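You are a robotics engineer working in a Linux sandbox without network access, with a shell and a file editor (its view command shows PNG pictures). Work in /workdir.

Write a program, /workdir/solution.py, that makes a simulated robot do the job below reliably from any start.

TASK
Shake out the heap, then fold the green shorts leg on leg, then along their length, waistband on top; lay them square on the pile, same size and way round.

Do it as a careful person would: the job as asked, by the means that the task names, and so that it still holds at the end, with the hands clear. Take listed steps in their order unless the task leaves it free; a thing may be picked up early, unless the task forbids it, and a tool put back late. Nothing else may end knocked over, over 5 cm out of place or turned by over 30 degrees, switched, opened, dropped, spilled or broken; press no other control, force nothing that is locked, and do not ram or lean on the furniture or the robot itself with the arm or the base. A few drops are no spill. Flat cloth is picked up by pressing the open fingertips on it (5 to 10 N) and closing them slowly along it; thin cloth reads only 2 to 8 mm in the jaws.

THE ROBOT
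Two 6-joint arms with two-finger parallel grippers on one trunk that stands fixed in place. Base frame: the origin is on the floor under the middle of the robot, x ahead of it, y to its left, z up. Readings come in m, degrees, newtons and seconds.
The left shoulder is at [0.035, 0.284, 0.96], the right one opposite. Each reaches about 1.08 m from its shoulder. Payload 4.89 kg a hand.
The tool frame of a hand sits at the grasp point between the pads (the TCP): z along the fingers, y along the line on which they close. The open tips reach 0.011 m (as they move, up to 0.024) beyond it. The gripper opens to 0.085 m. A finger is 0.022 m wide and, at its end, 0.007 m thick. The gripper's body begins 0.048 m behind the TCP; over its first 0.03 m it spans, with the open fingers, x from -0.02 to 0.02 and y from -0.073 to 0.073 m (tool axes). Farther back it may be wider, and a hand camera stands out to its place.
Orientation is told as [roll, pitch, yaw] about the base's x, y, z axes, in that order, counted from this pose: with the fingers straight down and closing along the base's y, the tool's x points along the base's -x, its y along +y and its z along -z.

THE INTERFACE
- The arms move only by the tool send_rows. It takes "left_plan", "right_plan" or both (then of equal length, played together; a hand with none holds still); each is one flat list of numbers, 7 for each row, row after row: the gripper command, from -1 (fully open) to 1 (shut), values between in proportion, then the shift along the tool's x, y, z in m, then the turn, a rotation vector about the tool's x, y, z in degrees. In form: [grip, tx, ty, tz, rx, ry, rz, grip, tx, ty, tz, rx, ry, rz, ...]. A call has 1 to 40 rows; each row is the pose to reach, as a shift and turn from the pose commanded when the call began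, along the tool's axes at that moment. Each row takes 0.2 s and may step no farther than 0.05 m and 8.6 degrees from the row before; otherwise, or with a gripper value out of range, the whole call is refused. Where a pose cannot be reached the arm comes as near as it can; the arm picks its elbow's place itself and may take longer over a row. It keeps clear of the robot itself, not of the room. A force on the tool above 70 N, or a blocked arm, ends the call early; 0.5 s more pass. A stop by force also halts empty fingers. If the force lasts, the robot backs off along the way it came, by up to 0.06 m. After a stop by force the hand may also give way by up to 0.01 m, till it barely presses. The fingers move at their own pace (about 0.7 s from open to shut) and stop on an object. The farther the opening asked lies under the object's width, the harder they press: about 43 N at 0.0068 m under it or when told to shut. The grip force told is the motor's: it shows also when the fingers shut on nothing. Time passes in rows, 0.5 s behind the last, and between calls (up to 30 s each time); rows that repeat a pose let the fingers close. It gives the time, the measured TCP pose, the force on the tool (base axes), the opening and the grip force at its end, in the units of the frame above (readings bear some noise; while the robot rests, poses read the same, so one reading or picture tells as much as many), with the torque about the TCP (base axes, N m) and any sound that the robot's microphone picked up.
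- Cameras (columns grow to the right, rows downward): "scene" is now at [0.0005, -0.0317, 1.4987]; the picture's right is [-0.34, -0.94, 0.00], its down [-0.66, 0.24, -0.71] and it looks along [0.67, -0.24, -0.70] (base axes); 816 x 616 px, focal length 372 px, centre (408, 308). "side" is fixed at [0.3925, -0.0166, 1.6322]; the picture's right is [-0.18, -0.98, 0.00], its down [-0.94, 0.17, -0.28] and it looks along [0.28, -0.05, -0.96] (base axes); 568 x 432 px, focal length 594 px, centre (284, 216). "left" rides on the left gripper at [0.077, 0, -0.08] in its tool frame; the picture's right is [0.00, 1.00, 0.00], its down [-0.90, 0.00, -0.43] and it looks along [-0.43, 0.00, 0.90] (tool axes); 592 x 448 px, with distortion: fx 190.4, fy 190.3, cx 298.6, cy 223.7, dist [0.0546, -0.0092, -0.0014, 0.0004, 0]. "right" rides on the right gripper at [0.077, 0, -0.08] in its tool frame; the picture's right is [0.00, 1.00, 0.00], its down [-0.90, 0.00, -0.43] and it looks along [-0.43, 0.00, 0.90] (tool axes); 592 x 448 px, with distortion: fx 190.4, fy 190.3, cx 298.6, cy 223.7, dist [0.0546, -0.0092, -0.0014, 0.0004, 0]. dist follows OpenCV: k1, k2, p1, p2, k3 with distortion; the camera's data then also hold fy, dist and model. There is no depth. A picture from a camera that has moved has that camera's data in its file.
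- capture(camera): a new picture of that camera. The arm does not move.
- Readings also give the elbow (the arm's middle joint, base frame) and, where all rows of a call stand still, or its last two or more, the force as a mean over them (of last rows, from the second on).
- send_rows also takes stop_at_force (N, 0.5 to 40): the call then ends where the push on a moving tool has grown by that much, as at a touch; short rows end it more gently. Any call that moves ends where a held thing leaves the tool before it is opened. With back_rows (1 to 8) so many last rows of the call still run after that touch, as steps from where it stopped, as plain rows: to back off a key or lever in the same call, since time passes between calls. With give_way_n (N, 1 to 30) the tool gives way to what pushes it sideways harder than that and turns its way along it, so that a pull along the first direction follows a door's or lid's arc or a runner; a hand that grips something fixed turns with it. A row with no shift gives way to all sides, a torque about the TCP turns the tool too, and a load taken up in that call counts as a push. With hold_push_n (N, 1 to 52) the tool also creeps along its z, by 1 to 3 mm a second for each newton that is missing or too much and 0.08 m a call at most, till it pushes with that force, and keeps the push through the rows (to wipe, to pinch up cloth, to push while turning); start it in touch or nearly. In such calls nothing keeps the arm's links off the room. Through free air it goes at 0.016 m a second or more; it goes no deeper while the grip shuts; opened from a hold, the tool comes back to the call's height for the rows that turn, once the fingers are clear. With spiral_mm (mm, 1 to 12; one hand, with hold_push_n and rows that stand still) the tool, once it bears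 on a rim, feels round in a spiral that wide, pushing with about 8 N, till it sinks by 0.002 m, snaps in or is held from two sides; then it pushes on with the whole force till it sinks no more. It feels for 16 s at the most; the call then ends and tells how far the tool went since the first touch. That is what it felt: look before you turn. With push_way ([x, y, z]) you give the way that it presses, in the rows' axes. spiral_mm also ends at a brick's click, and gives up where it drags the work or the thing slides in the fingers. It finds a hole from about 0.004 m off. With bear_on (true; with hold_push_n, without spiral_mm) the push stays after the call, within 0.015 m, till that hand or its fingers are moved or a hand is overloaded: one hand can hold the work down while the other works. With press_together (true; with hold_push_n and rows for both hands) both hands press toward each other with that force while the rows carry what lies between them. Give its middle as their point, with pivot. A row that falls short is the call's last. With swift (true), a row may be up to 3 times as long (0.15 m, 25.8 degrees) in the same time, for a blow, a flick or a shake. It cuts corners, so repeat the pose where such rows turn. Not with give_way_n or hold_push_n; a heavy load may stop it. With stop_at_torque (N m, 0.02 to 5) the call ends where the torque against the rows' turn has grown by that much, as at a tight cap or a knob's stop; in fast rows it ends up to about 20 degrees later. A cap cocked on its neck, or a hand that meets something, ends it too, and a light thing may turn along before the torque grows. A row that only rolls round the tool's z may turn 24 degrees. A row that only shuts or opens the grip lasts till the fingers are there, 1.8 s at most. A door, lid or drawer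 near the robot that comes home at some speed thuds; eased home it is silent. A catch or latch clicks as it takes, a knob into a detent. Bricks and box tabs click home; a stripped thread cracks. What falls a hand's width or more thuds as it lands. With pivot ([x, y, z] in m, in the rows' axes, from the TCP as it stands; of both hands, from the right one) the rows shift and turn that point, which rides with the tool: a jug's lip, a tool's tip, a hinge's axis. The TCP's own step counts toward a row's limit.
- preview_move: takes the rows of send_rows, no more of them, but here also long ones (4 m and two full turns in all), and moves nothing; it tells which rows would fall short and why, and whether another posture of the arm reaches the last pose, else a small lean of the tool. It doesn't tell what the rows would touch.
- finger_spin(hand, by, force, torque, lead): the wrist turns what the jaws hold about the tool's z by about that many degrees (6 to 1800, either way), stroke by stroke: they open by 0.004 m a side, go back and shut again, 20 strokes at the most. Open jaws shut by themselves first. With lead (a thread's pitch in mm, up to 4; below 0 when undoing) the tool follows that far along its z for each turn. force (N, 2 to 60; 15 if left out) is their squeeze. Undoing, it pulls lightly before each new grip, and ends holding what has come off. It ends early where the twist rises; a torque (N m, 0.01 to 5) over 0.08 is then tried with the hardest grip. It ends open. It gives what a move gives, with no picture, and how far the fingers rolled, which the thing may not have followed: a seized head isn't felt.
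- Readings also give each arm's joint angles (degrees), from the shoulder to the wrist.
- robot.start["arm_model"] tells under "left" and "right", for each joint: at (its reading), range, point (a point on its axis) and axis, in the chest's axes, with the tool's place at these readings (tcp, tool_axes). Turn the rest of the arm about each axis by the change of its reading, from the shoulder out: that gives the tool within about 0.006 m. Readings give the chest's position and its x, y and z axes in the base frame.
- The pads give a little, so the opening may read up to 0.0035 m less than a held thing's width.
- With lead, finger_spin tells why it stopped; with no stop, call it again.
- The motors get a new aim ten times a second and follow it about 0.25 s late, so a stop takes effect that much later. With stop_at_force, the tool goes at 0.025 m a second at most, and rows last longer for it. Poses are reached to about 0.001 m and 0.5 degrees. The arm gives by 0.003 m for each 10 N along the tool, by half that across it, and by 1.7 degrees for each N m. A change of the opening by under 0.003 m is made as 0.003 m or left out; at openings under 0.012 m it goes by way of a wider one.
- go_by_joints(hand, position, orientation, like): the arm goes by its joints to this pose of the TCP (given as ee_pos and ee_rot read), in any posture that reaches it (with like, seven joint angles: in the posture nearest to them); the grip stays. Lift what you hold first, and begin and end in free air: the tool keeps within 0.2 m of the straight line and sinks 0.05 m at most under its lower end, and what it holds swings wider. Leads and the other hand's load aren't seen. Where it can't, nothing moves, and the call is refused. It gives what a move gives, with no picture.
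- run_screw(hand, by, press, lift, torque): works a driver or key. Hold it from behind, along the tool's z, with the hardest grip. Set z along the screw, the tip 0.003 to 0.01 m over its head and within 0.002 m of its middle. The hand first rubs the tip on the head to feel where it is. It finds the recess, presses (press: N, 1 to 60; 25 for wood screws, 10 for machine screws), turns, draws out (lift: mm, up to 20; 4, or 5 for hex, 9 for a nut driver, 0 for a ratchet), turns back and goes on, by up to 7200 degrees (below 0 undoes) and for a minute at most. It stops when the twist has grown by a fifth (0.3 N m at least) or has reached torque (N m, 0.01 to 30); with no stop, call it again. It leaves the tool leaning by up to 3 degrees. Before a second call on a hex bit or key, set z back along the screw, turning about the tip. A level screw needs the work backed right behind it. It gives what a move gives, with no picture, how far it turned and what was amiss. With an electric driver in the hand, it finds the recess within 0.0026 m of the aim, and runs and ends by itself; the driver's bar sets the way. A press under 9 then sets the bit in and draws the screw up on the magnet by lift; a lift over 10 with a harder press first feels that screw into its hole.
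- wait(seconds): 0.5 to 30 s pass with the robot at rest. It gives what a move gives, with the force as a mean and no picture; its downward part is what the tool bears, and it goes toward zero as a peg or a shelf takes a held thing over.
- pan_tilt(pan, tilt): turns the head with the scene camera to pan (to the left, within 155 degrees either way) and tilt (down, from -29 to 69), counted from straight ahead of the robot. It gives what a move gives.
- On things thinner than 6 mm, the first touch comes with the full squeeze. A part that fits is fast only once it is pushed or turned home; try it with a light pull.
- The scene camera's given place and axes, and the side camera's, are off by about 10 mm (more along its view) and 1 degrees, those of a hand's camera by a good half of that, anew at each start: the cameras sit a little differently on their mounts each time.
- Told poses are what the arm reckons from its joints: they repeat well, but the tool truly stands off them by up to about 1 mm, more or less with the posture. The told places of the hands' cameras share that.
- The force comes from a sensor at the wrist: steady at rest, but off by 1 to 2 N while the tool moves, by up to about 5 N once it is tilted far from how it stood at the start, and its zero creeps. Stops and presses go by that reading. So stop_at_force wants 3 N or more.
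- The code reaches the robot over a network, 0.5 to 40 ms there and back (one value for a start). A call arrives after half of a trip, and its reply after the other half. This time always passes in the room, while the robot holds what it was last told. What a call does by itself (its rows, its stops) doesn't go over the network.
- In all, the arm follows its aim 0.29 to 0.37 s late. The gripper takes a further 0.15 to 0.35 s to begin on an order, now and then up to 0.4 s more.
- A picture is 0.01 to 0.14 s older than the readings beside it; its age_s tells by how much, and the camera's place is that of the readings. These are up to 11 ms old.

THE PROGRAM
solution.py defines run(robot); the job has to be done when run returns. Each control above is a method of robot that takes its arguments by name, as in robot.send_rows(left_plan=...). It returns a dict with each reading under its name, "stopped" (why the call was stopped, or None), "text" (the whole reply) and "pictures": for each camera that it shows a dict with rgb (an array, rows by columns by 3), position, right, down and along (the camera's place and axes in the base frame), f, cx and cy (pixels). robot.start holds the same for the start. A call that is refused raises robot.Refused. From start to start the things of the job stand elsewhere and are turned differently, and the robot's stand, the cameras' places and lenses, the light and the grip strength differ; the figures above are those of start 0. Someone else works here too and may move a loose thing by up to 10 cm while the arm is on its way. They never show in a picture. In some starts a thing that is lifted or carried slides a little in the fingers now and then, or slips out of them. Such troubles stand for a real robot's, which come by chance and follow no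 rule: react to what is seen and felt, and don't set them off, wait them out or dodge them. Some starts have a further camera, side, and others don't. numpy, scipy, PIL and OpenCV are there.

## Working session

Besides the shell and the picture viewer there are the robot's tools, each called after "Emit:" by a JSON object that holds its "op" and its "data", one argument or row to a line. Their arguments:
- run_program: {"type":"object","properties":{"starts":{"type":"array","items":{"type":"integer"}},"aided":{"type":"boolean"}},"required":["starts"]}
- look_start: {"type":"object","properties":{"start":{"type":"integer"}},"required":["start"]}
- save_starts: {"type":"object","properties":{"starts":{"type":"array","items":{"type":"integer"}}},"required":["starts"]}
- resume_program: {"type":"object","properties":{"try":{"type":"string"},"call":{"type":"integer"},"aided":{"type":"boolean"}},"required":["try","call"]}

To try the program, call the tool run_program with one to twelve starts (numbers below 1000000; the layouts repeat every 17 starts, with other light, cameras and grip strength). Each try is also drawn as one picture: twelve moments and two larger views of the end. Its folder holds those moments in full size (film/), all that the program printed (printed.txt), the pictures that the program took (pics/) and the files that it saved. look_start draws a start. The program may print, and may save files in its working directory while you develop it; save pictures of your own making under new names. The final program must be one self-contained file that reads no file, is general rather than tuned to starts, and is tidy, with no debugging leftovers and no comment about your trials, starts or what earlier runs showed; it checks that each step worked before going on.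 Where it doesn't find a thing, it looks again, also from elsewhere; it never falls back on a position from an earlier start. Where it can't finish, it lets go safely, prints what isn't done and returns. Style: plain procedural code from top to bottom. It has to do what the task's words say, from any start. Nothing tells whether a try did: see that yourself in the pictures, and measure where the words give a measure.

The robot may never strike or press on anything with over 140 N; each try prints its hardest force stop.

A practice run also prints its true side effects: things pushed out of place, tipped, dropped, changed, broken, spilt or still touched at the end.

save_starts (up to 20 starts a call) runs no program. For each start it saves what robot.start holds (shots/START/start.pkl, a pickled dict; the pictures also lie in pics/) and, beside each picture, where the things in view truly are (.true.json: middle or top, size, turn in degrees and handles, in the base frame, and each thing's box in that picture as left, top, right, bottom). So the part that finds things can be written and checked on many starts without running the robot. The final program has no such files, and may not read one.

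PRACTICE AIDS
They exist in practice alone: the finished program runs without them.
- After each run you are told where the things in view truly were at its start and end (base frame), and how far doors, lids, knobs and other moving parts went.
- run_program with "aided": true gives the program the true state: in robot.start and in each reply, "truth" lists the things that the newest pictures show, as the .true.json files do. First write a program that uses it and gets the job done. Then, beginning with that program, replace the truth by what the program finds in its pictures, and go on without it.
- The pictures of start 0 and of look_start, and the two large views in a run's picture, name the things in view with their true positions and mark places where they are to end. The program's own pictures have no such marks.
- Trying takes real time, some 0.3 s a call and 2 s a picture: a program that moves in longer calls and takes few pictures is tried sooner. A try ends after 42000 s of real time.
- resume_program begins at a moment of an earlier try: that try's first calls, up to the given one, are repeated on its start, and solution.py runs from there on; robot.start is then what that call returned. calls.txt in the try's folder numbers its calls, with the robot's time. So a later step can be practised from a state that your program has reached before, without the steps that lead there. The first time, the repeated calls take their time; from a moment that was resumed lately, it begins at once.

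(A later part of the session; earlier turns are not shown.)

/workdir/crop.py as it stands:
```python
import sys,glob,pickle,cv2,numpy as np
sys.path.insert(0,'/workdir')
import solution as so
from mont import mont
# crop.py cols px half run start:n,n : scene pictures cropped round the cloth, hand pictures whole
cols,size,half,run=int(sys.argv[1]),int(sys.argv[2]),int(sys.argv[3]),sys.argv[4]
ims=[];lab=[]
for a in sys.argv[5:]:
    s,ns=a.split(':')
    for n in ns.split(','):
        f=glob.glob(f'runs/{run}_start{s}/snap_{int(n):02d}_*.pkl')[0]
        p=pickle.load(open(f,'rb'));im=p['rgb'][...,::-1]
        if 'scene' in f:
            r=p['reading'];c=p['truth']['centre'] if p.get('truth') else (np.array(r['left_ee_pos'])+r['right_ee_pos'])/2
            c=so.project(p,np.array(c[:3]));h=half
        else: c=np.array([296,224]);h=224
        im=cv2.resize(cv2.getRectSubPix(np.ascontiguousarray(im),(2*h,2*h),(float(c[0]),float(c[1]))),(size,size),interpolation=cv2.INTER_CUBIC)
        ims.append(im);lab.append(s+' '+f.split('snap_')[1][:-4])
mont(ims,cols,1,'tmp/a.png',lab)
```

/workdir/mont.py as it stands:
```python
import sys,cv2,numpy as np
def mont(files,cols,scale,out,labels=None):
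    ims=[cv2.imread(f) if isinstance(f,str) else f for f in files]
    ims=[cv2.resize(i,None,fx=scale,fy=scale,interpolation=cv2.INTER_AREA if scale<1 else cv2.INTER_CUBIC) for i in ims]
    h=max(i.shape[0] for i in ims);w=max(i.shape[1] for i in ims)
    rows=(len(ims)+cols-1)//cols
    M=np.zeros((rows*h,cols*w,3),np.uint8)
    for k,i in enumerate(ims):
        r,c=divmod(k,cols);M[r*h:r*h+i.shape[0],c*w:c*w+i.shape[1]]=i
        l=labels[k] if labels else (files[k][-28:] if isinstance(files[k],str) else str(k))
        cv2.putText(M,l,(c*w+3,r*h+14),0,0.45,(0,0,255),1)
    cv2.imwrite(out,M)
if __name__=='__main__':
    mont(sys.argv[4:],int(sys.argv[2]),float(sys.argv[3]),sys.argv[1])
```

View /workdir/tmp/a.png

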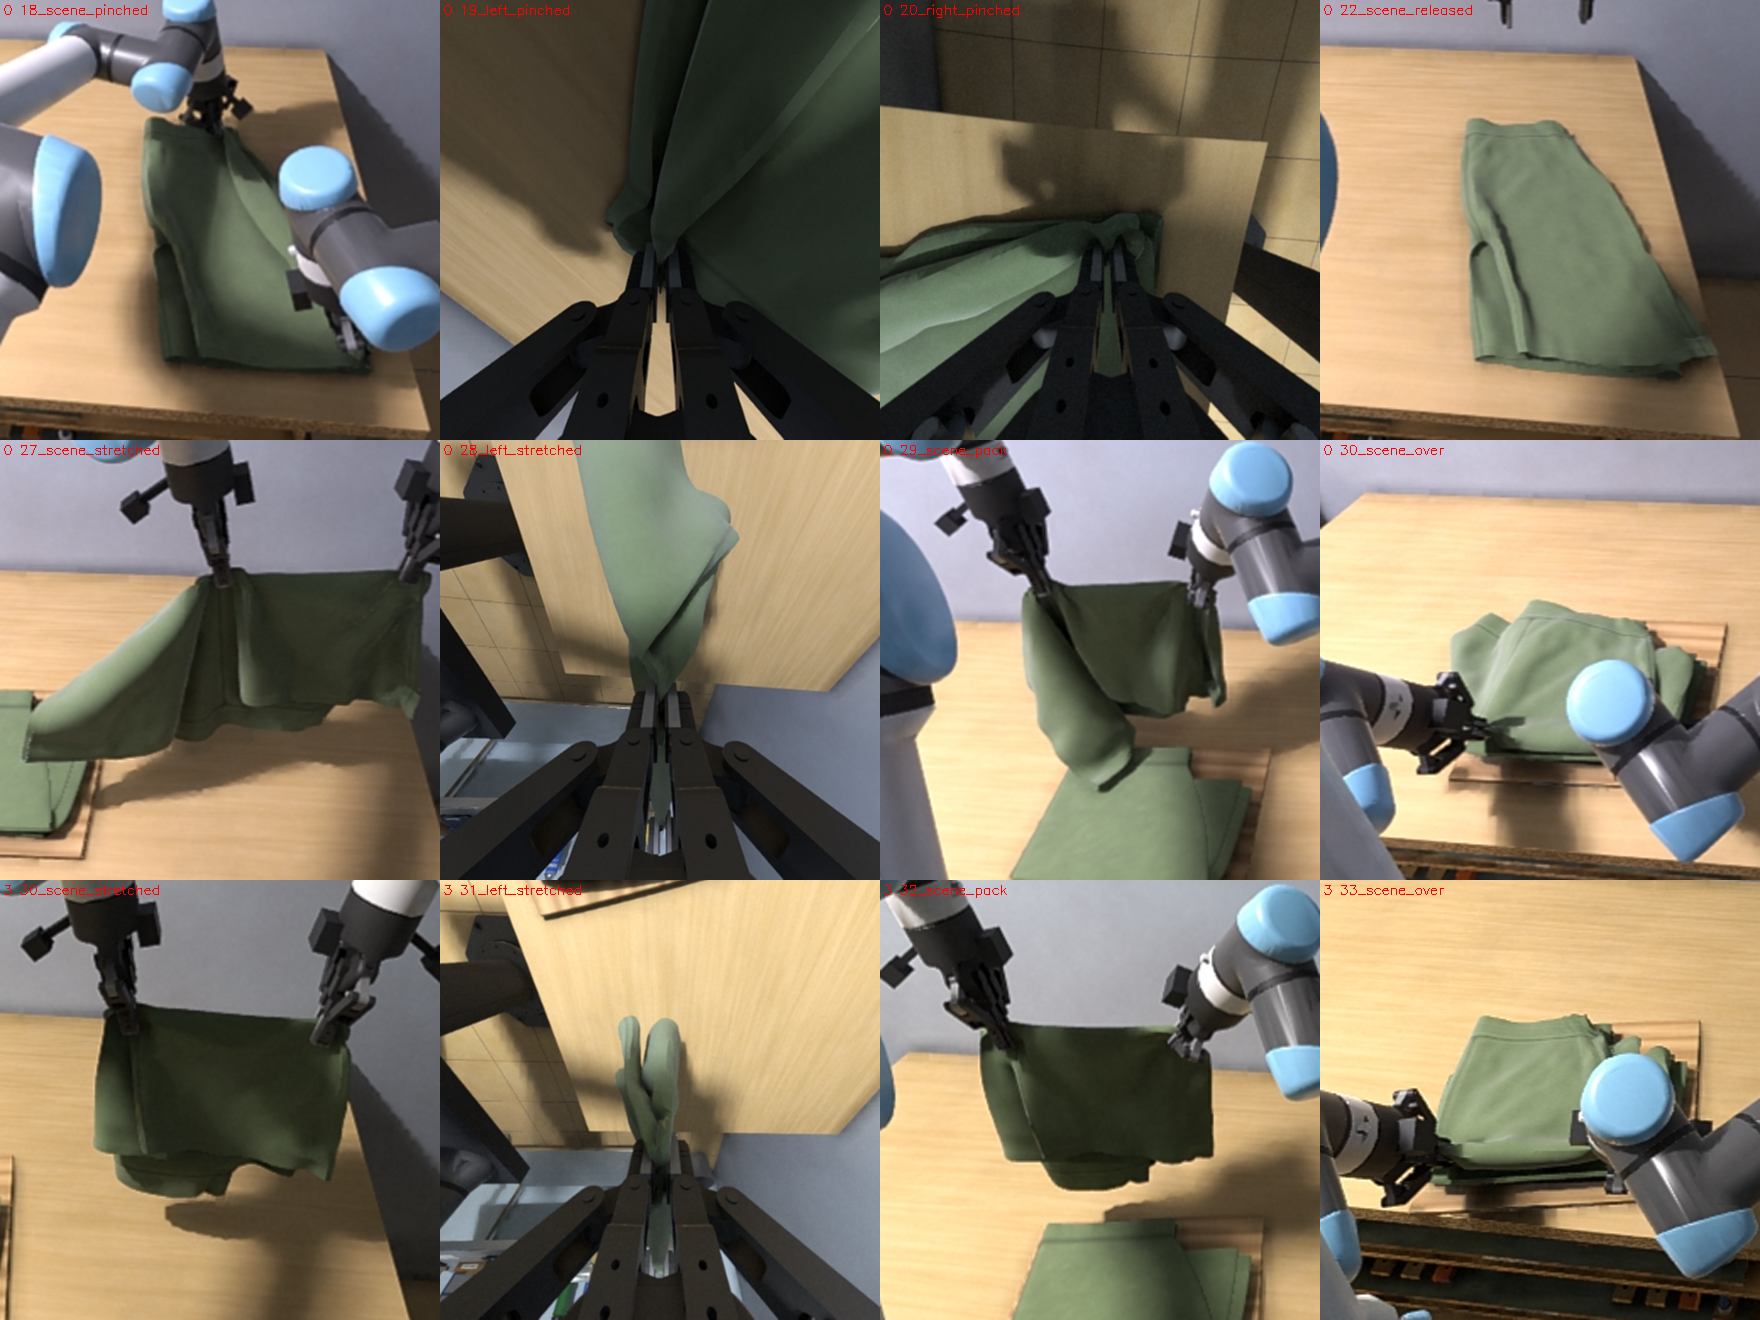

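```bash
cd /workdir; grep "^\[" runs/016_start0/log.txt | sed 's/ | l.*//' | awk '{printf "%s %s %s; ", substr($1,2,9), $(NF-2), $NF}'; echo; grep -A1 "^\[short\|^\[trouble\|^\[pushed\|^\[pile\|^\[stacking" runs/016_start12/log.txt | grep "^\[" | tail -6 | cut -c1-900; tail -8 runs/016_start12/calls.txt; python crop.py 4 440 200 016 2:14,15,16 14:13,14 16:13,14 0:12,13 1:14 13:13 3:14
```

```text
layout 0 0.0; stop 45 11.4; touched 51 12.6; pile 73 17.5; pile 94 22.1; camera 94 22.1; survey 94 22.1; places 95 22.1; pile 116 26.6; see 128 29.2; at] 211 34.6; pinched] 951 41.8; shaken] 1534 49.4; hang 1540 49.4; at] 1971 55.7; pinched] 2558 63.1; shaken] 3253 73.3; hang 3256 73.3; at] 3505 81.2; pinched] 3628 85.0; stop 3882 94.1; stretched 3882 94.1; shaken] 3932 95.5; spread] 4081 100.3; released] 4197 103.8; see 4274 106.3; edge 4274 106.3; waist 4274 106.3; released] 4340 109.7; corners 4353 113.4; at] 4416 118.6; pinched] 4730 126.1; stop 4884 131.7; stretched 4884 131.7; shaken] 4947 134.4; released] 5172 143.7; see 5183 146.9; corners 5183 146.9; fold 5183 146.9; at] 5237 153.6; pinched] 5563 161.2; folded] 5772 165.9; released] 5901 169.2; see 5919 171.2; stacking 5919 171.2; pile 5934 175.6; pushed 5972 184.0; pile 5988 189.3; see 5999 191.9; at] 6031 197.0; pinched] 6307 204.2; stretched 6490 208.8; pack 6497 208.8; over 6585 212.8; on 6683 216.5; released] 6715 220.2; see 6727 224.1; pushed 6784 231.7; see 6806 238.1; end] 6806 238.1; 
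[stacking cost 0.20] real 6656 t 192.3 | l [0.698, -0.135, 1.108, 24.838, 7.958, -6.433] f [-0.2, -1.0, 0.5] w 0.0852 | r [0.522, -0.516, 1.1, 44.8, -0.211, 0.354] f [0.2, -0.5, -0.2] w 0.0264
[pile [  0.915   0.542 -28.453] 0.0072] real 6666 t 196.4 | l [0.91, 0.306, 1.11, -28.201, 15.034, 0.864] f [0.1, -0.6, 0.2] w 0.0852 | r [0.519, -0.514, 1.1, 44.8, -0.212, -0.07] f [0.2, -0.2, 0.4] w 0.0264
[pushed [-0.092 -0.087]] real 6697 t 203.4 | l [1.004, 0.386, 0.772, -118.389, 11.78, -9.931] f [4.7, 5.6, 8.8] w 0.0000 | r [0.52, -0.515, 1.1, 45.2, 0.142, -0.141] f [0.3, -0.4, 0.2] w 0.0264
[pile [  0.862   0.458 -28.392] 0.0068] real 6713 t 207.9 | l [0.852, 0.228, 1.114, -28.258, 10.17, -0.74] f [0.4, -0.2, 0.1] w 0.0852 | r [0.52, -0.515, 1.1, 45.2, 0.142, -0.141] f [0.2, 0.7, -0.9] w 0.0264
[short 2 time: 214.7 left_ee_pos: [0.9807, 0.2476, 0.7984] left_ee_rot: [-37.0, 0.7, 151.6] left_force: [-12.0, 5.7, 52.2] left_moment: [0.32, 0.1, -0.27] left_gripper_width: 0.0 left_gripper_force: 28.1 left_joint angles: [10.8, 76.7, 0.0, 26.7, 116.7, 124.7, 158.4] left_elbow: [0.4651, 0.3359, 1.058] right_ee_pos: [0.5178, -0.5152, 1.1013] right_ee_rot: [0.1, -0.5, 44.7] right_force: [0.3, -0.7, 0.0] rig] real 6737 t 214.7 | l [0.981, 0.248, 0.798, 151.834, 18.126, 32.262] f [-12.0, 5.7, 52.2] w 0.0000 | r [0.518, -0.515, 1.101, 44.7, 0.285, 0.423] f [0.3, -0.7, 0.0] w 0.0264
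[trouble stopped in row 1 (left hand): the force on the tool passed its limit at 95 N (the readings are from after the stop); the commanded pose is now the measured one] real 6745 t 215.6 | l [0.981, 0.247, 0.799, 151.768, 18.07, 32.52] f [-9.0, 1.3, 11.2] w 0.0015 | r [0.519, -0.515, 1.101, 44.7, 0.285, 0.423] f [0.1, -0.7, 0.3] w 0.0264
92 201.3 s send_rows
93 203.4 s send_rows
94 205.0 s send_rows
95 207.9 s send_rows
96 207.9 s capture
97 213.1 s send_rows
98 214.7 s send_rows
99 215.6 s send_rows
```

View /workdir/tmp/a.png

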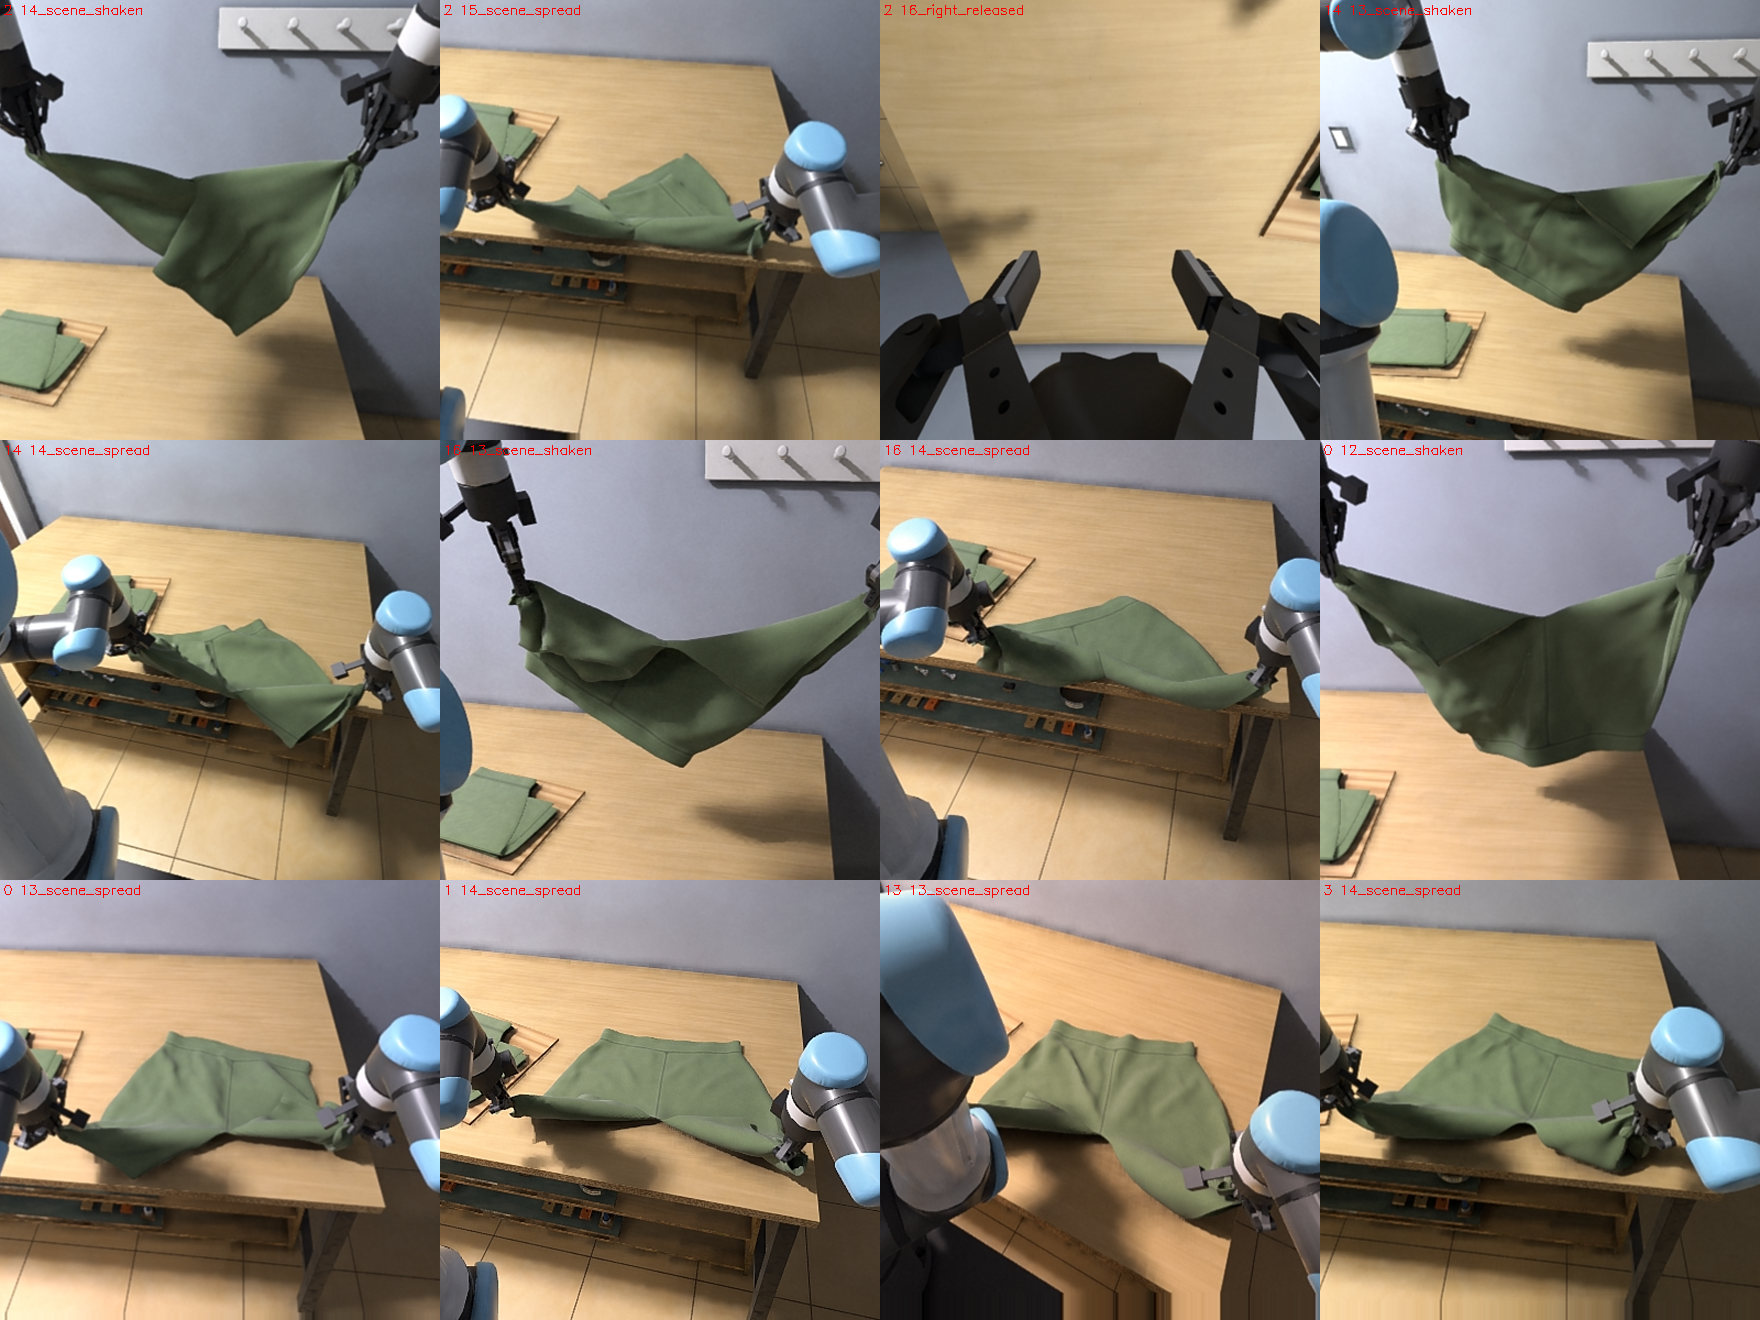

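```bash
cd /workdir; ls; wc -l src/*.py; cat src/a_core.py
```

```text
base.py
build.sh
crop.py
e1.py
e2.py
e3.py
e4.py
geo.py
mock.py
mock2.py
mock3.py
mont.py
pics
pl.py
plog.py
runs
shots
sm.py
sn.py
solution.py
src
start0
tmp
tv.py
  381 src/a_core.py
  250 src/b_survey.py
  497 src/c_fold.py
   28 src/x_prev.py
   41 src/y_dry.py
   59 src/z_dev.py
 1256 total
"""Shakes out a heap of green shorts, folds them twice and lays them on their pile."""
import re
import pickle, time  #dev

import cv2
import numpy as np
from scipy.spatial import cKDTree
from scipy.spatial.transform import Rotation

# The cut of the shorts in m: half widths, and lengths counted from the top of the waistband.
WAIST, HIP, HEM = 0.195, 0.283, 0.305
BAND, RISE, LENGTH = 0.034, 0.275, 0.475
# A folded pair, seen from above: u from the second fold to the waistband, v to the left.
PACK = np.array([[0, 0], [0, -0.285], [0.05, -0.31], [0.205, -0.317], [0.205, -0.225], [0.278, -0.195], [0.278, 0]])
SIZE = np.ptp(PACK, axis=0)
MIDDLE = (PACK.min(0) + PACK.max(0)) / 2
# The pile's height over the table, and half the size of the board under it.
PILE_HEIGHT, BOARD = 0.04, np.array([0.163, 0.175])

HANDS = ("left", "right")
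SIDE = {"left": 1.0, "right": -1.0}
OTHER = {"left": "right", "right": "left"}
BASE = {h: np.array([0.06, 0.42 * SIDE[h]]) for h in HANDS}
DOWN = np.diag([-1.0, 1.0, -1.0])
OPEN = 0.085
# What the open gripper hides of the right half of its camera's picture, in focal lengths.
FINGERS = np.array([[0.26, 0.6], [0.26, 0.11], [0.5, 0.11], [2.0, 0.9], [2.0, 2.0]])
S = {}


class Trouble(Exception):
    """A step did not work."""


# ---------------------------------------------------------------- plane geometry

def unit(v):
    return np.asarray(v, float) / max(np.linalg.norm(v), 1e-9)


def heading(v):
    return np.degrees(np.arctan2(v[1], v[0]))


def way(angle):
    return np.array([np.cos(np.radians(angle)), np.sin(np.radians(angle))])


def wrap(angle, about=0.0, period=360.0):
    return (angle - about + period / 2) % period - period / 2 + about


def to_base(frame, uv):
    """A frame is (x, y, angle); u runs along its angle and v to the left of that."""
    return frame[:2] + np.asarray(uv, float) @ np.array([way(frame[2]), way(frame[2] + 90)])


def to_frame(frame, xy):
    return (np.asarray(xy, float) - frame[:2]) @ np.array([way(frame[2]), way(frame[2] + 90)]).T


def resample(polygon, step):
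    ring = np.vstack([polygon, polygon[:1]])
    arc = np.r_[0, np.cumsum(np.linalg.norm(np.diff(ring, axis=0), axis=1))]
    marks = np.arange(0, arc[-1], step)
    return np.c_[np.interp(marks, arc, ring[:, 0]), np.interp(marks, arc, ring[:, 1])]


def area(polygon):
    x, y = polygon.T
    return 0.5 * (x @ np.roll(y, -1) - y @ np.roll(x, -1))


# ---------------------------------------------------------------- arms
# A pose is [x, y, z, yaw, lean_x, lean_y]; the lean (degrees) tells where the fingers point.

def axes(pose):
    lean, yaw = (cv2.Rodrigues(np.radians(turn))[0] for turn in ([pose[5], -pose[4], 0.0], [0.0, 0.0, pose[3]]))
    return lean @ yaw @ DOWN


def bearing(h, xy):
    return heading(np.asarray(xy[:2]) - [0.06, 0.3 * SIDE[h]])


def pose_of(h):
    p = np.array(S["reading"][h + "_ee_pos"], float)
    R = Rotation.from_euler("xyz", S["reading"][h + "_ee_rot"], degrees=True).as_matrix() @ DOWN
    lean = unit(R[:2, 2]) * np.degrees(np.arccos(np.clip(-R[2, 2], -1, 1)))
    upright = Rotation.from_rotvec([-lean[1], lean[0], 0], degrees=True).as_matrix() @ R
    return np.r_[p, wrap(heading(upright[:, 1]) - 90, bearing(h, p)), lean]


def posture(h, pose):
    """How much room the arm has left in this pose (m), and its wrist points and elbow."""
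    mirror = np.array([1.0, SIDE[h], 1.0])
    shoulder = np.array([0.06, 0.42, 0.96])
    R = axes(pose)
    x, z = R[:, 0] * mirror, R[:, 2] * mirror
    outer = pose[:3] * mirror - 0.242 * z - shoulder
    radius = max(np.hypot(outer[0], outer[1]), 0.13)
    turn = np.arctan2(outer[1], outer[0]) + np.arcsin(0.127 / radius)
    normal = np.array([np.sin(turn), -np.cos(turn), 0.0])
    link = unit(np.cross(normal, z))
    middle = outer - 0.1 * link
    inner = middle - 0.127 * normal
    span = np.linalg.norm(inner)
    ahead = (0.425 ** 2 - 0.392 ** 2 + span ** 2) / (2 * span)
    elbow = (ahead * inner + np.cross(normal, inner) * np.sqrt(max(0.425 ** 2 - ahead ** 2, 0))) / span
    bend = np.degrees(np.arccos(np.clip(z @ normal, -1, 1)))
    roll = np.degrees(np.arctan2(np.cross(-link, x) @ z, -link @ x))
    camera = pose[2] + R[2] @ [0.08, 0, -0.085] - S["table"]
    room = min(0.8 - span, radius - 0.3, (65 - abs(bend - 90)) / 200, (160 - abs(roll)) / 200, camera - 0.04)
    return room, (np.array([outer, middle, inner, elbow]) + shoulder) * mirror


def arm_balls(h, pose):
    """Centres and radii of balls that fill the hand and the arm, with the room that the arms keep from each other."""
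    outer, middle, inner, elbow = posture(h, pose)[1]
    shoulder, inward = np.r_[BASE[h], 0.96], unit(middle - inner)
    hand = np.array([[0, 0, 0], [0, 0.04, -0.055], [0, -0.04, -0.055], [0.08, 0, -0.085], [0, 0, -0.08], [0, 0, -0.13],
                     [0, 0, -0.18], [0, 0, -0.267]])
    centres = np.vstack([pose[:3] + hand @ axes(pose).T, np.linspace(outer, middle, 3)[1:], np.linspace(middle, inner, 3)[1:],
                         np.linspace(inner, elbow, 9)[1:], np.linspace(shoulder, elbow, 12) + 0.139 * inward,
                         elbow + 0.075 * (shoulder - elbow) + 0.16 * inward])
    return centres, np.repeat([0.025, 0.036, 0.06, 0.056, 0.048, 0.085], [1, 3, 2, 6, 20, 1])


def arm_gap(poses):
    (a, ra), (b, rb) = (arm_balls(h, poses[h]) for h in HANDS)
    return (np.linalg.norm(a[:, None] - b, axis=2) - ra[:, None] - rb).min()


def reachable(h, xy, height, yaw, lean=(0, 0), along=None, most=60):
    """The pose at this height over the table, with the lean nearest to the wanted one that the arm can take.

    Where no lean will do, it is the nearest place that the arm can reach.
    """
    along = way(bearing(h, xy)) if along is None else along
    leans = [share * np.array(lean) + extra * along for share in ((1, 0.5, 0) if np.any(lean) else (1,))
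             for extra in range(-most, most + 1, 5)]
    leans = sorted([v for v in leans if np.linalg.norm(v) < most + 1], key=lambda v: np.linalg.norm(v - lean))
    tries = []
    for tried in leans:
        pose = np.r_[xy, S["table"] + height, yaw, tried]
        tries.append((posture(h, pose)[0], pose))
        if tries[-1][0] > 0:
            return pose
    pose = max(tries, key=lambda tried: tried[0])[1]
    inward = np.r_[unit(BASE[h] - xy) * np.sign(np.linalg.norm(BASE[h] - xy) - 0.6), 0, 0, 0, 0]
    return next((pose + k * inward for k in np.arange(0.005, 0.3, 0.005) if posture(h, pose + k * inward)[0] > 0), pose)


def tip_length(opening):
    """How far the fingertips reach beyond the grasp point."""
    return 0.011 + 0.0575 * (np.sqrt(1 - (0.6436 - (OPEN - opening) / 0.115) ** 2) - 0.7654)


def tips(pose, opening=0.0):
    return pose[:3] + axes(pose)[:, 2] * tip_length(opening)


def on_tips(h, xy, height, yaw, opening=0.0, lean=(0, 0), along=None, most=60):
    """The pose that has the middle between the fingertips over xy and the lower fingertip at this height."""
    pose = reachable(h, xy, height + 0.025, yaw, lean, along, most)
    R = axes(pose)
    pose[2] = S["table"] + height + 0.011 * abs(R[2, 0]) + (opening / 2 + 0.007) * abs(R[2, 1])
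    pose[:3] -= R[:, 2] * tip_length(opening)
    return pose


def moved(h, pose, shift):
    return reachable(h, pose[:2] + shift[:2], pose[2] + shift[2] - S["table"], pose[3], pose[4:])


def width(h):
    return S["reading"][h + "_gripper_width"]


def check_hold():
    empty = [h for h in S["holding"] if width(h) < 0.0008]
    S["holding"] -= set(empty)
    if empty:
        raise Trouble("the %s hand has no cloth" % empty[0])


def play(paths, again=6, **options):
    """Sends paths, lists of (pose, opening) by hand. Returns whether a wanted touch ended them."""
    plans = {}
    for h, path in paths.items():
        now = pose_of(h)
        R = axes(now)
        rows = [[1 - 2 * opening / OPEN, *(R.T @ (pose[:3] - now[:3])),
                 *Rotation.from_matrix(R.T @ axes(pose)).as_rotvec(degrees=True)] for pose, opening in path[:40]]
        plans[h + "_plan"] = np.ravel(rows).tolist()
        S["opening"][h] = path[-1][1]
    try:
        S["reading"] = S["robot"].send_rows(**plans, **options)
    except S["robot"].Refused as why:
        raise Trouble("a move was refused: %s" % why)
    stop = S["reading"]["stopped"]
    if stop: log("stop " + stop)  #dev
    check_hold()
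    if stop and "left the tool" not in stop:
        if "stop_at_force" in options:
            return True
        raise Trouble(stop)
    marks = [dict(zip(paths, (pose for pose, _ in row))) for row in zip(*paths.values())]
    miss = [max(np.linalg.norm(pose_of(h)[:3] - mark[h][:3]) for h in paths) for mark in marks[:40]]
    if miss[-1] > 0.03: log("short %d %s" % (np.argmin(miss), S["reading"]["text"][:400].replace("\n", " ")))  #dev
    rest = marks[np.argmin(miss) + 1:] if stop or (miss[-1] > 0.03 and not options) else marks[40:]
    if not rest:
        return False
    if not again:
        raise Trouble("the arms do not get there")
    rest = steps({h: pose_of(h) for h in paths}, rest[0], 0.045, 8) + rest[1:]
    return play({h: [(mark[h], S["opening"][h]) for mark in rest] for h in paths}, again - 1, **options)


def steps(start, end, step, turn):
    """Rows from one set of poses to another, none longer than step (m) or turn (degrees)."""
    count = 1
    for h in start:
        marks = Rotation.from_matrix([axes(pose) for pose in np.linspace(start[h], end[h], 7)])
        angle = 6 * np.degrees((marks[:-1].inv() * marks[1:]).magnitude().max())
        count = max(count, np.linalg.norm(end[h][:3] - start[h][:3]) / step, angle / turn)
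    count = int(np.ceil(count - 1e-6))
    return [{h: start[h] + (end[h] - start[h]) * k / count for h in start} for k in range(1, count + 1)]


def route(stations, step):
    """The rows through stations, poses by hand; None if the arms would meet on the way."""
    now = {h: pose_of(h) for h in HANDS}
    least_gap = min(arm_gap(now) - 0.005, 0.0)
    rows = []
    for station in stations:
        end = {h: np.array(station.get(h, now[h]), float) for h in HANDS}
        for h in HANDS:
            end[h][3] = wrap(end[h][3], bearing(h, end[h]))
        rows += steps(now, end, step, 8.2)
        now = end
    if min(arm_gap(row) for row in rows) < least_gap: log("gaps %s %s" % (np.round([arm_gap(row) for row in rows], 2), min(rows, key=arm_gap)))  #dev
    return rows if min(arm_gap(row) for row in rows) >= least_gap else None


def go(*stations, step=0.048, opening=None, **options):
    """Moves through stations; where the arms would meet on the way to the first, one hand goes ahead."""
    for lead in [[]] + [[{h: pose}] for h, pose in stations[0].items() if len(S["holding"]) < 2]:
        rows = route(lead + list(stations), step)
        if rows:
            break
    else:
        raise Trouble("the arms would meet")
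    moving = [h for h in HANDS if any(h in station for station in stations)]
    opening = {**S["opening"], **(opening or {})}
    return play({h: [(row[h], opening[h]) for row in rows] for h in moving}, **options)


def shifted(hands, shift):
    return {h: pose_of(h) + np.r_[shift, 0, 0, 0] for h in hands}


def set_jaws(hands, opening):
    S["holding"] -= set(hands)
    play({h: [(pose_of(h), opening)] for h in hands})


def parked(h):
    y = SIDE[h] * max(SIDE[h] * S["work"][1] + 0.45, 0.25)
    return reachable(h, np.array([0.52, y]), 0.36, -45 * SIDE[h])


def with_other(poses):
    """Adds a pose for the other hand: parked, or leaned out of the way if it holds cloth."""
    for h in set(HANDS) - set(poses):
        tries = [moved(h, pose_of(h) - [0, 0, 0, 0, 0, lean * SIDE[h]], [0, 0, 0]) for lean in range(0, 50, 10)]
        tries = tries if h in S["holding"] else [parked(h)]
        poses = {**poses, h: max(tries, key=lambda pose: min(arm_gap({**poses, h: pose}), 0.04))}
    return poses


# ---------------------------------------------------------------- pictures

def project(picture, points):
    d = np.asarray(points, float) - picture["position"]
    depth = d @ picture["along"]
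    x, y = (d @ picture[k] / np.maximum(depth, 1e-3) for k in ("right", "down"))
    if picture.get("dist") is not None:
        k1, k2, p1, p2, k3 = picture["dist"]
        r = np.minimum(x * x + y * y, 4.5)
        gain = 1 + k1 * r + k2 * r ** 2 + k3 * r ** 3
        x, y = x * gain + 2 * p1 * x * y + p2 * (r + 2 * x * x), y * gain + p1 * (r + 2 * y * y) + 2 * p2 * x * y
    pixels = np.stack([picture["cx"] + picture["f"] * x, picture["cy"] + picture.get("fy", picture["f"]) * y], -1)
    return np.where((depth > 0.01)[..., None], np.clip(pixels, -1e4, 1e4), -1e4)


def take(camera):
    picture = S["robot"].capture(camera=camera)["pictures"][camera]
    if camera == "left":
        picture["position"] = picture["position"] + axes(pose_of(camera))[:, :2] @ S["camera shift"]
    keep(picture, camera)  #dev
    return analyse(picture, camera)


def analyse(picture, camera):
    """Adds the brightness, the green cloth (judged against the wood) and what the fingers leave free."""
    rgb = cv2.GaussianBlur(picture["rgb"].astype(np.float32), (0, 0), 0.8) + 4
    over_red, over_blue = np.log(rgb[..., 1] / rgb[..., 0]), np.log(rgb[..., 1] / rgb[..., 2])
    if camera not in S["wood"]:
        wood = (over_blue - over_red > 0.3) & (over_red < 0) & (rgb.mean(-1) > 70)
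        if wood.sum() > 2000:
            S["wood"][camera] = np.median(over_red[wood]), np.median(over_blue[wood])
    red, blue = S["wood"].get(camera, (-0.16, 0.37))
    a, b = over_red - red, over_blue - blue
    green = ((a > 0.15) & (b > -0.25) & (a + b > 0.04)).astype(np.uint8)
    free = np.ones(green.shape, np.float32)
    if camera in HANDS:
        outline = np.vstack([FINGERS, FINGERS[::-1] * [-1, 1]]) * picture["f"] + [picture["cx"], picture["cy"]]
        cv2.fillPoly(free, [outline.astype(np.int32)], 0)
    return dict(picture, free=free, warmth=over_blue - over_red, light=np.log(picture["rgb"].mean(-1, dtype=np.float32) + 4),
                green=cv2.morphologyEx(green, cv2.MORPH_OPEN, np.ones((2, 2), np.uint8)).astype(np.float32))


def sample(picture, layer, xy, z):
    """A layer of the picture at a grid of places on a level plane."""
    pixels = project(picture, np.concatenate([xy, np.full(xy.shape[:2] + (1,), z)], -1)).astype(np.float32)
    return cv2.remap(picture[layer], pixels[..., 0], pixels[..., 1], cv2.INTER_LINEAR)


def grid(centre, half, step, angle=0.0):
    marks = np.arange(-half, half, step)
    return to_base(np.r_[centre, angle], np.stack(np.meshgrid(marks, marks, indexing="ij"), -1))


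def without_pile(picture):
    """The picture with the pile taken out of its green."""
    rim = to_base(S["pile"], PACK + 0.015 * np.sign(PACK - PACK.mean(0)))
    rim = resample(rim, 0.04)
    box = np.vstack([np.c_[rim, np.full(len(rim), S["table"] + z)] for z in (0.005, PILE_HEIGHT + 0.005)])
    pixels = project(picture, box)
    pixels = pixels[np.abs(pixels).max(1) < 5000].astype(np.int32)
    green = picture["green"].copy()
    if len(pixels) > 2:
        cv2.fillConvexPoly(green, cv2.convexHull(pixels), 0)
    return dict(picture, green=green)


def outlines(picture, centre, z, half=0.55, step=0.0025):
    """The outlines (counter-clockwise, a point every 4 mm) of the green things on a plane, largest first."""
    xy = grid(centre, half, step)
    mask = ((sample(picture, "green", xy, z) > 0.5) & (sample(picture, "free", xy, z) > 0.5)).astype(np.uint8)
    mask = cv2.morphologyEx(mask, cv2.MORPH_CLOSE, np.ones((3, 3), np.uint8))
    mask = cv2.morphologyEx(mask, cv2.MORPH_OPEN, np.ones((3, 3), np.uint8))
    found = []
    for contour in cv2.findContours(mask, cv2.RETR_EXTERNAL, cv2.CHAIN_APPROX_NONE)[0]:
        ring = xy[contour[:, 0, 1], contour[:, 0, 0]]
        if abs(area(ring)) > 0.003:
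            ring = sum(np.roll(ring, k, 0) for k in (-1, 0, 1)) / 3
            found.append(resample(ring if area(ring) > 0 else ring[::-1], 0.004))
    return sorted(found, key=area, reverse=True)


def match(outline, shape, angles):
    """The frame in which the shape lies best on the outline, and the distance left between them."""
    points = resample(shape, 0.005)
    tree, own_tree = cKDTree(outline), cKDTree(points)
    fits = []
    for angle in angles:
        frame = np.r_[outline.mean(0) - to_base(np.array([0, 0, angle]), points.mean(0)), angle]
        for _ in range(30):
            placed = to_base(frame, points)
            distance, index = tree.query(placed)
            weight = 1 / np.maximum(distance, 0.004)
            middle, aim = np.average(placed, 0, weight), np.average(outline[index], 0, weight)
            m = ((placed - middle) * weight[:, None]).T @ (outline[index] - aim)
            turn = np.degrees(np.arctan2(m[0, 1] - m[1, 0], m[0, 0] + m[1, 1]))
            frame = np.r_[to_base(np.r_[aim, turn], frame[:2] - middle), frame[2] + turn]
        error = np.r_[distance, own_tree.query(to_frame(frame, outline))[0]]
        fits.append((np.sqrt(np.mean(error ** 2)), np.r_[frame[:2], wrap(frame[2])]))
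    error, frame = min(fits, key=lambda fit: fit[0])
    return frame, error
```

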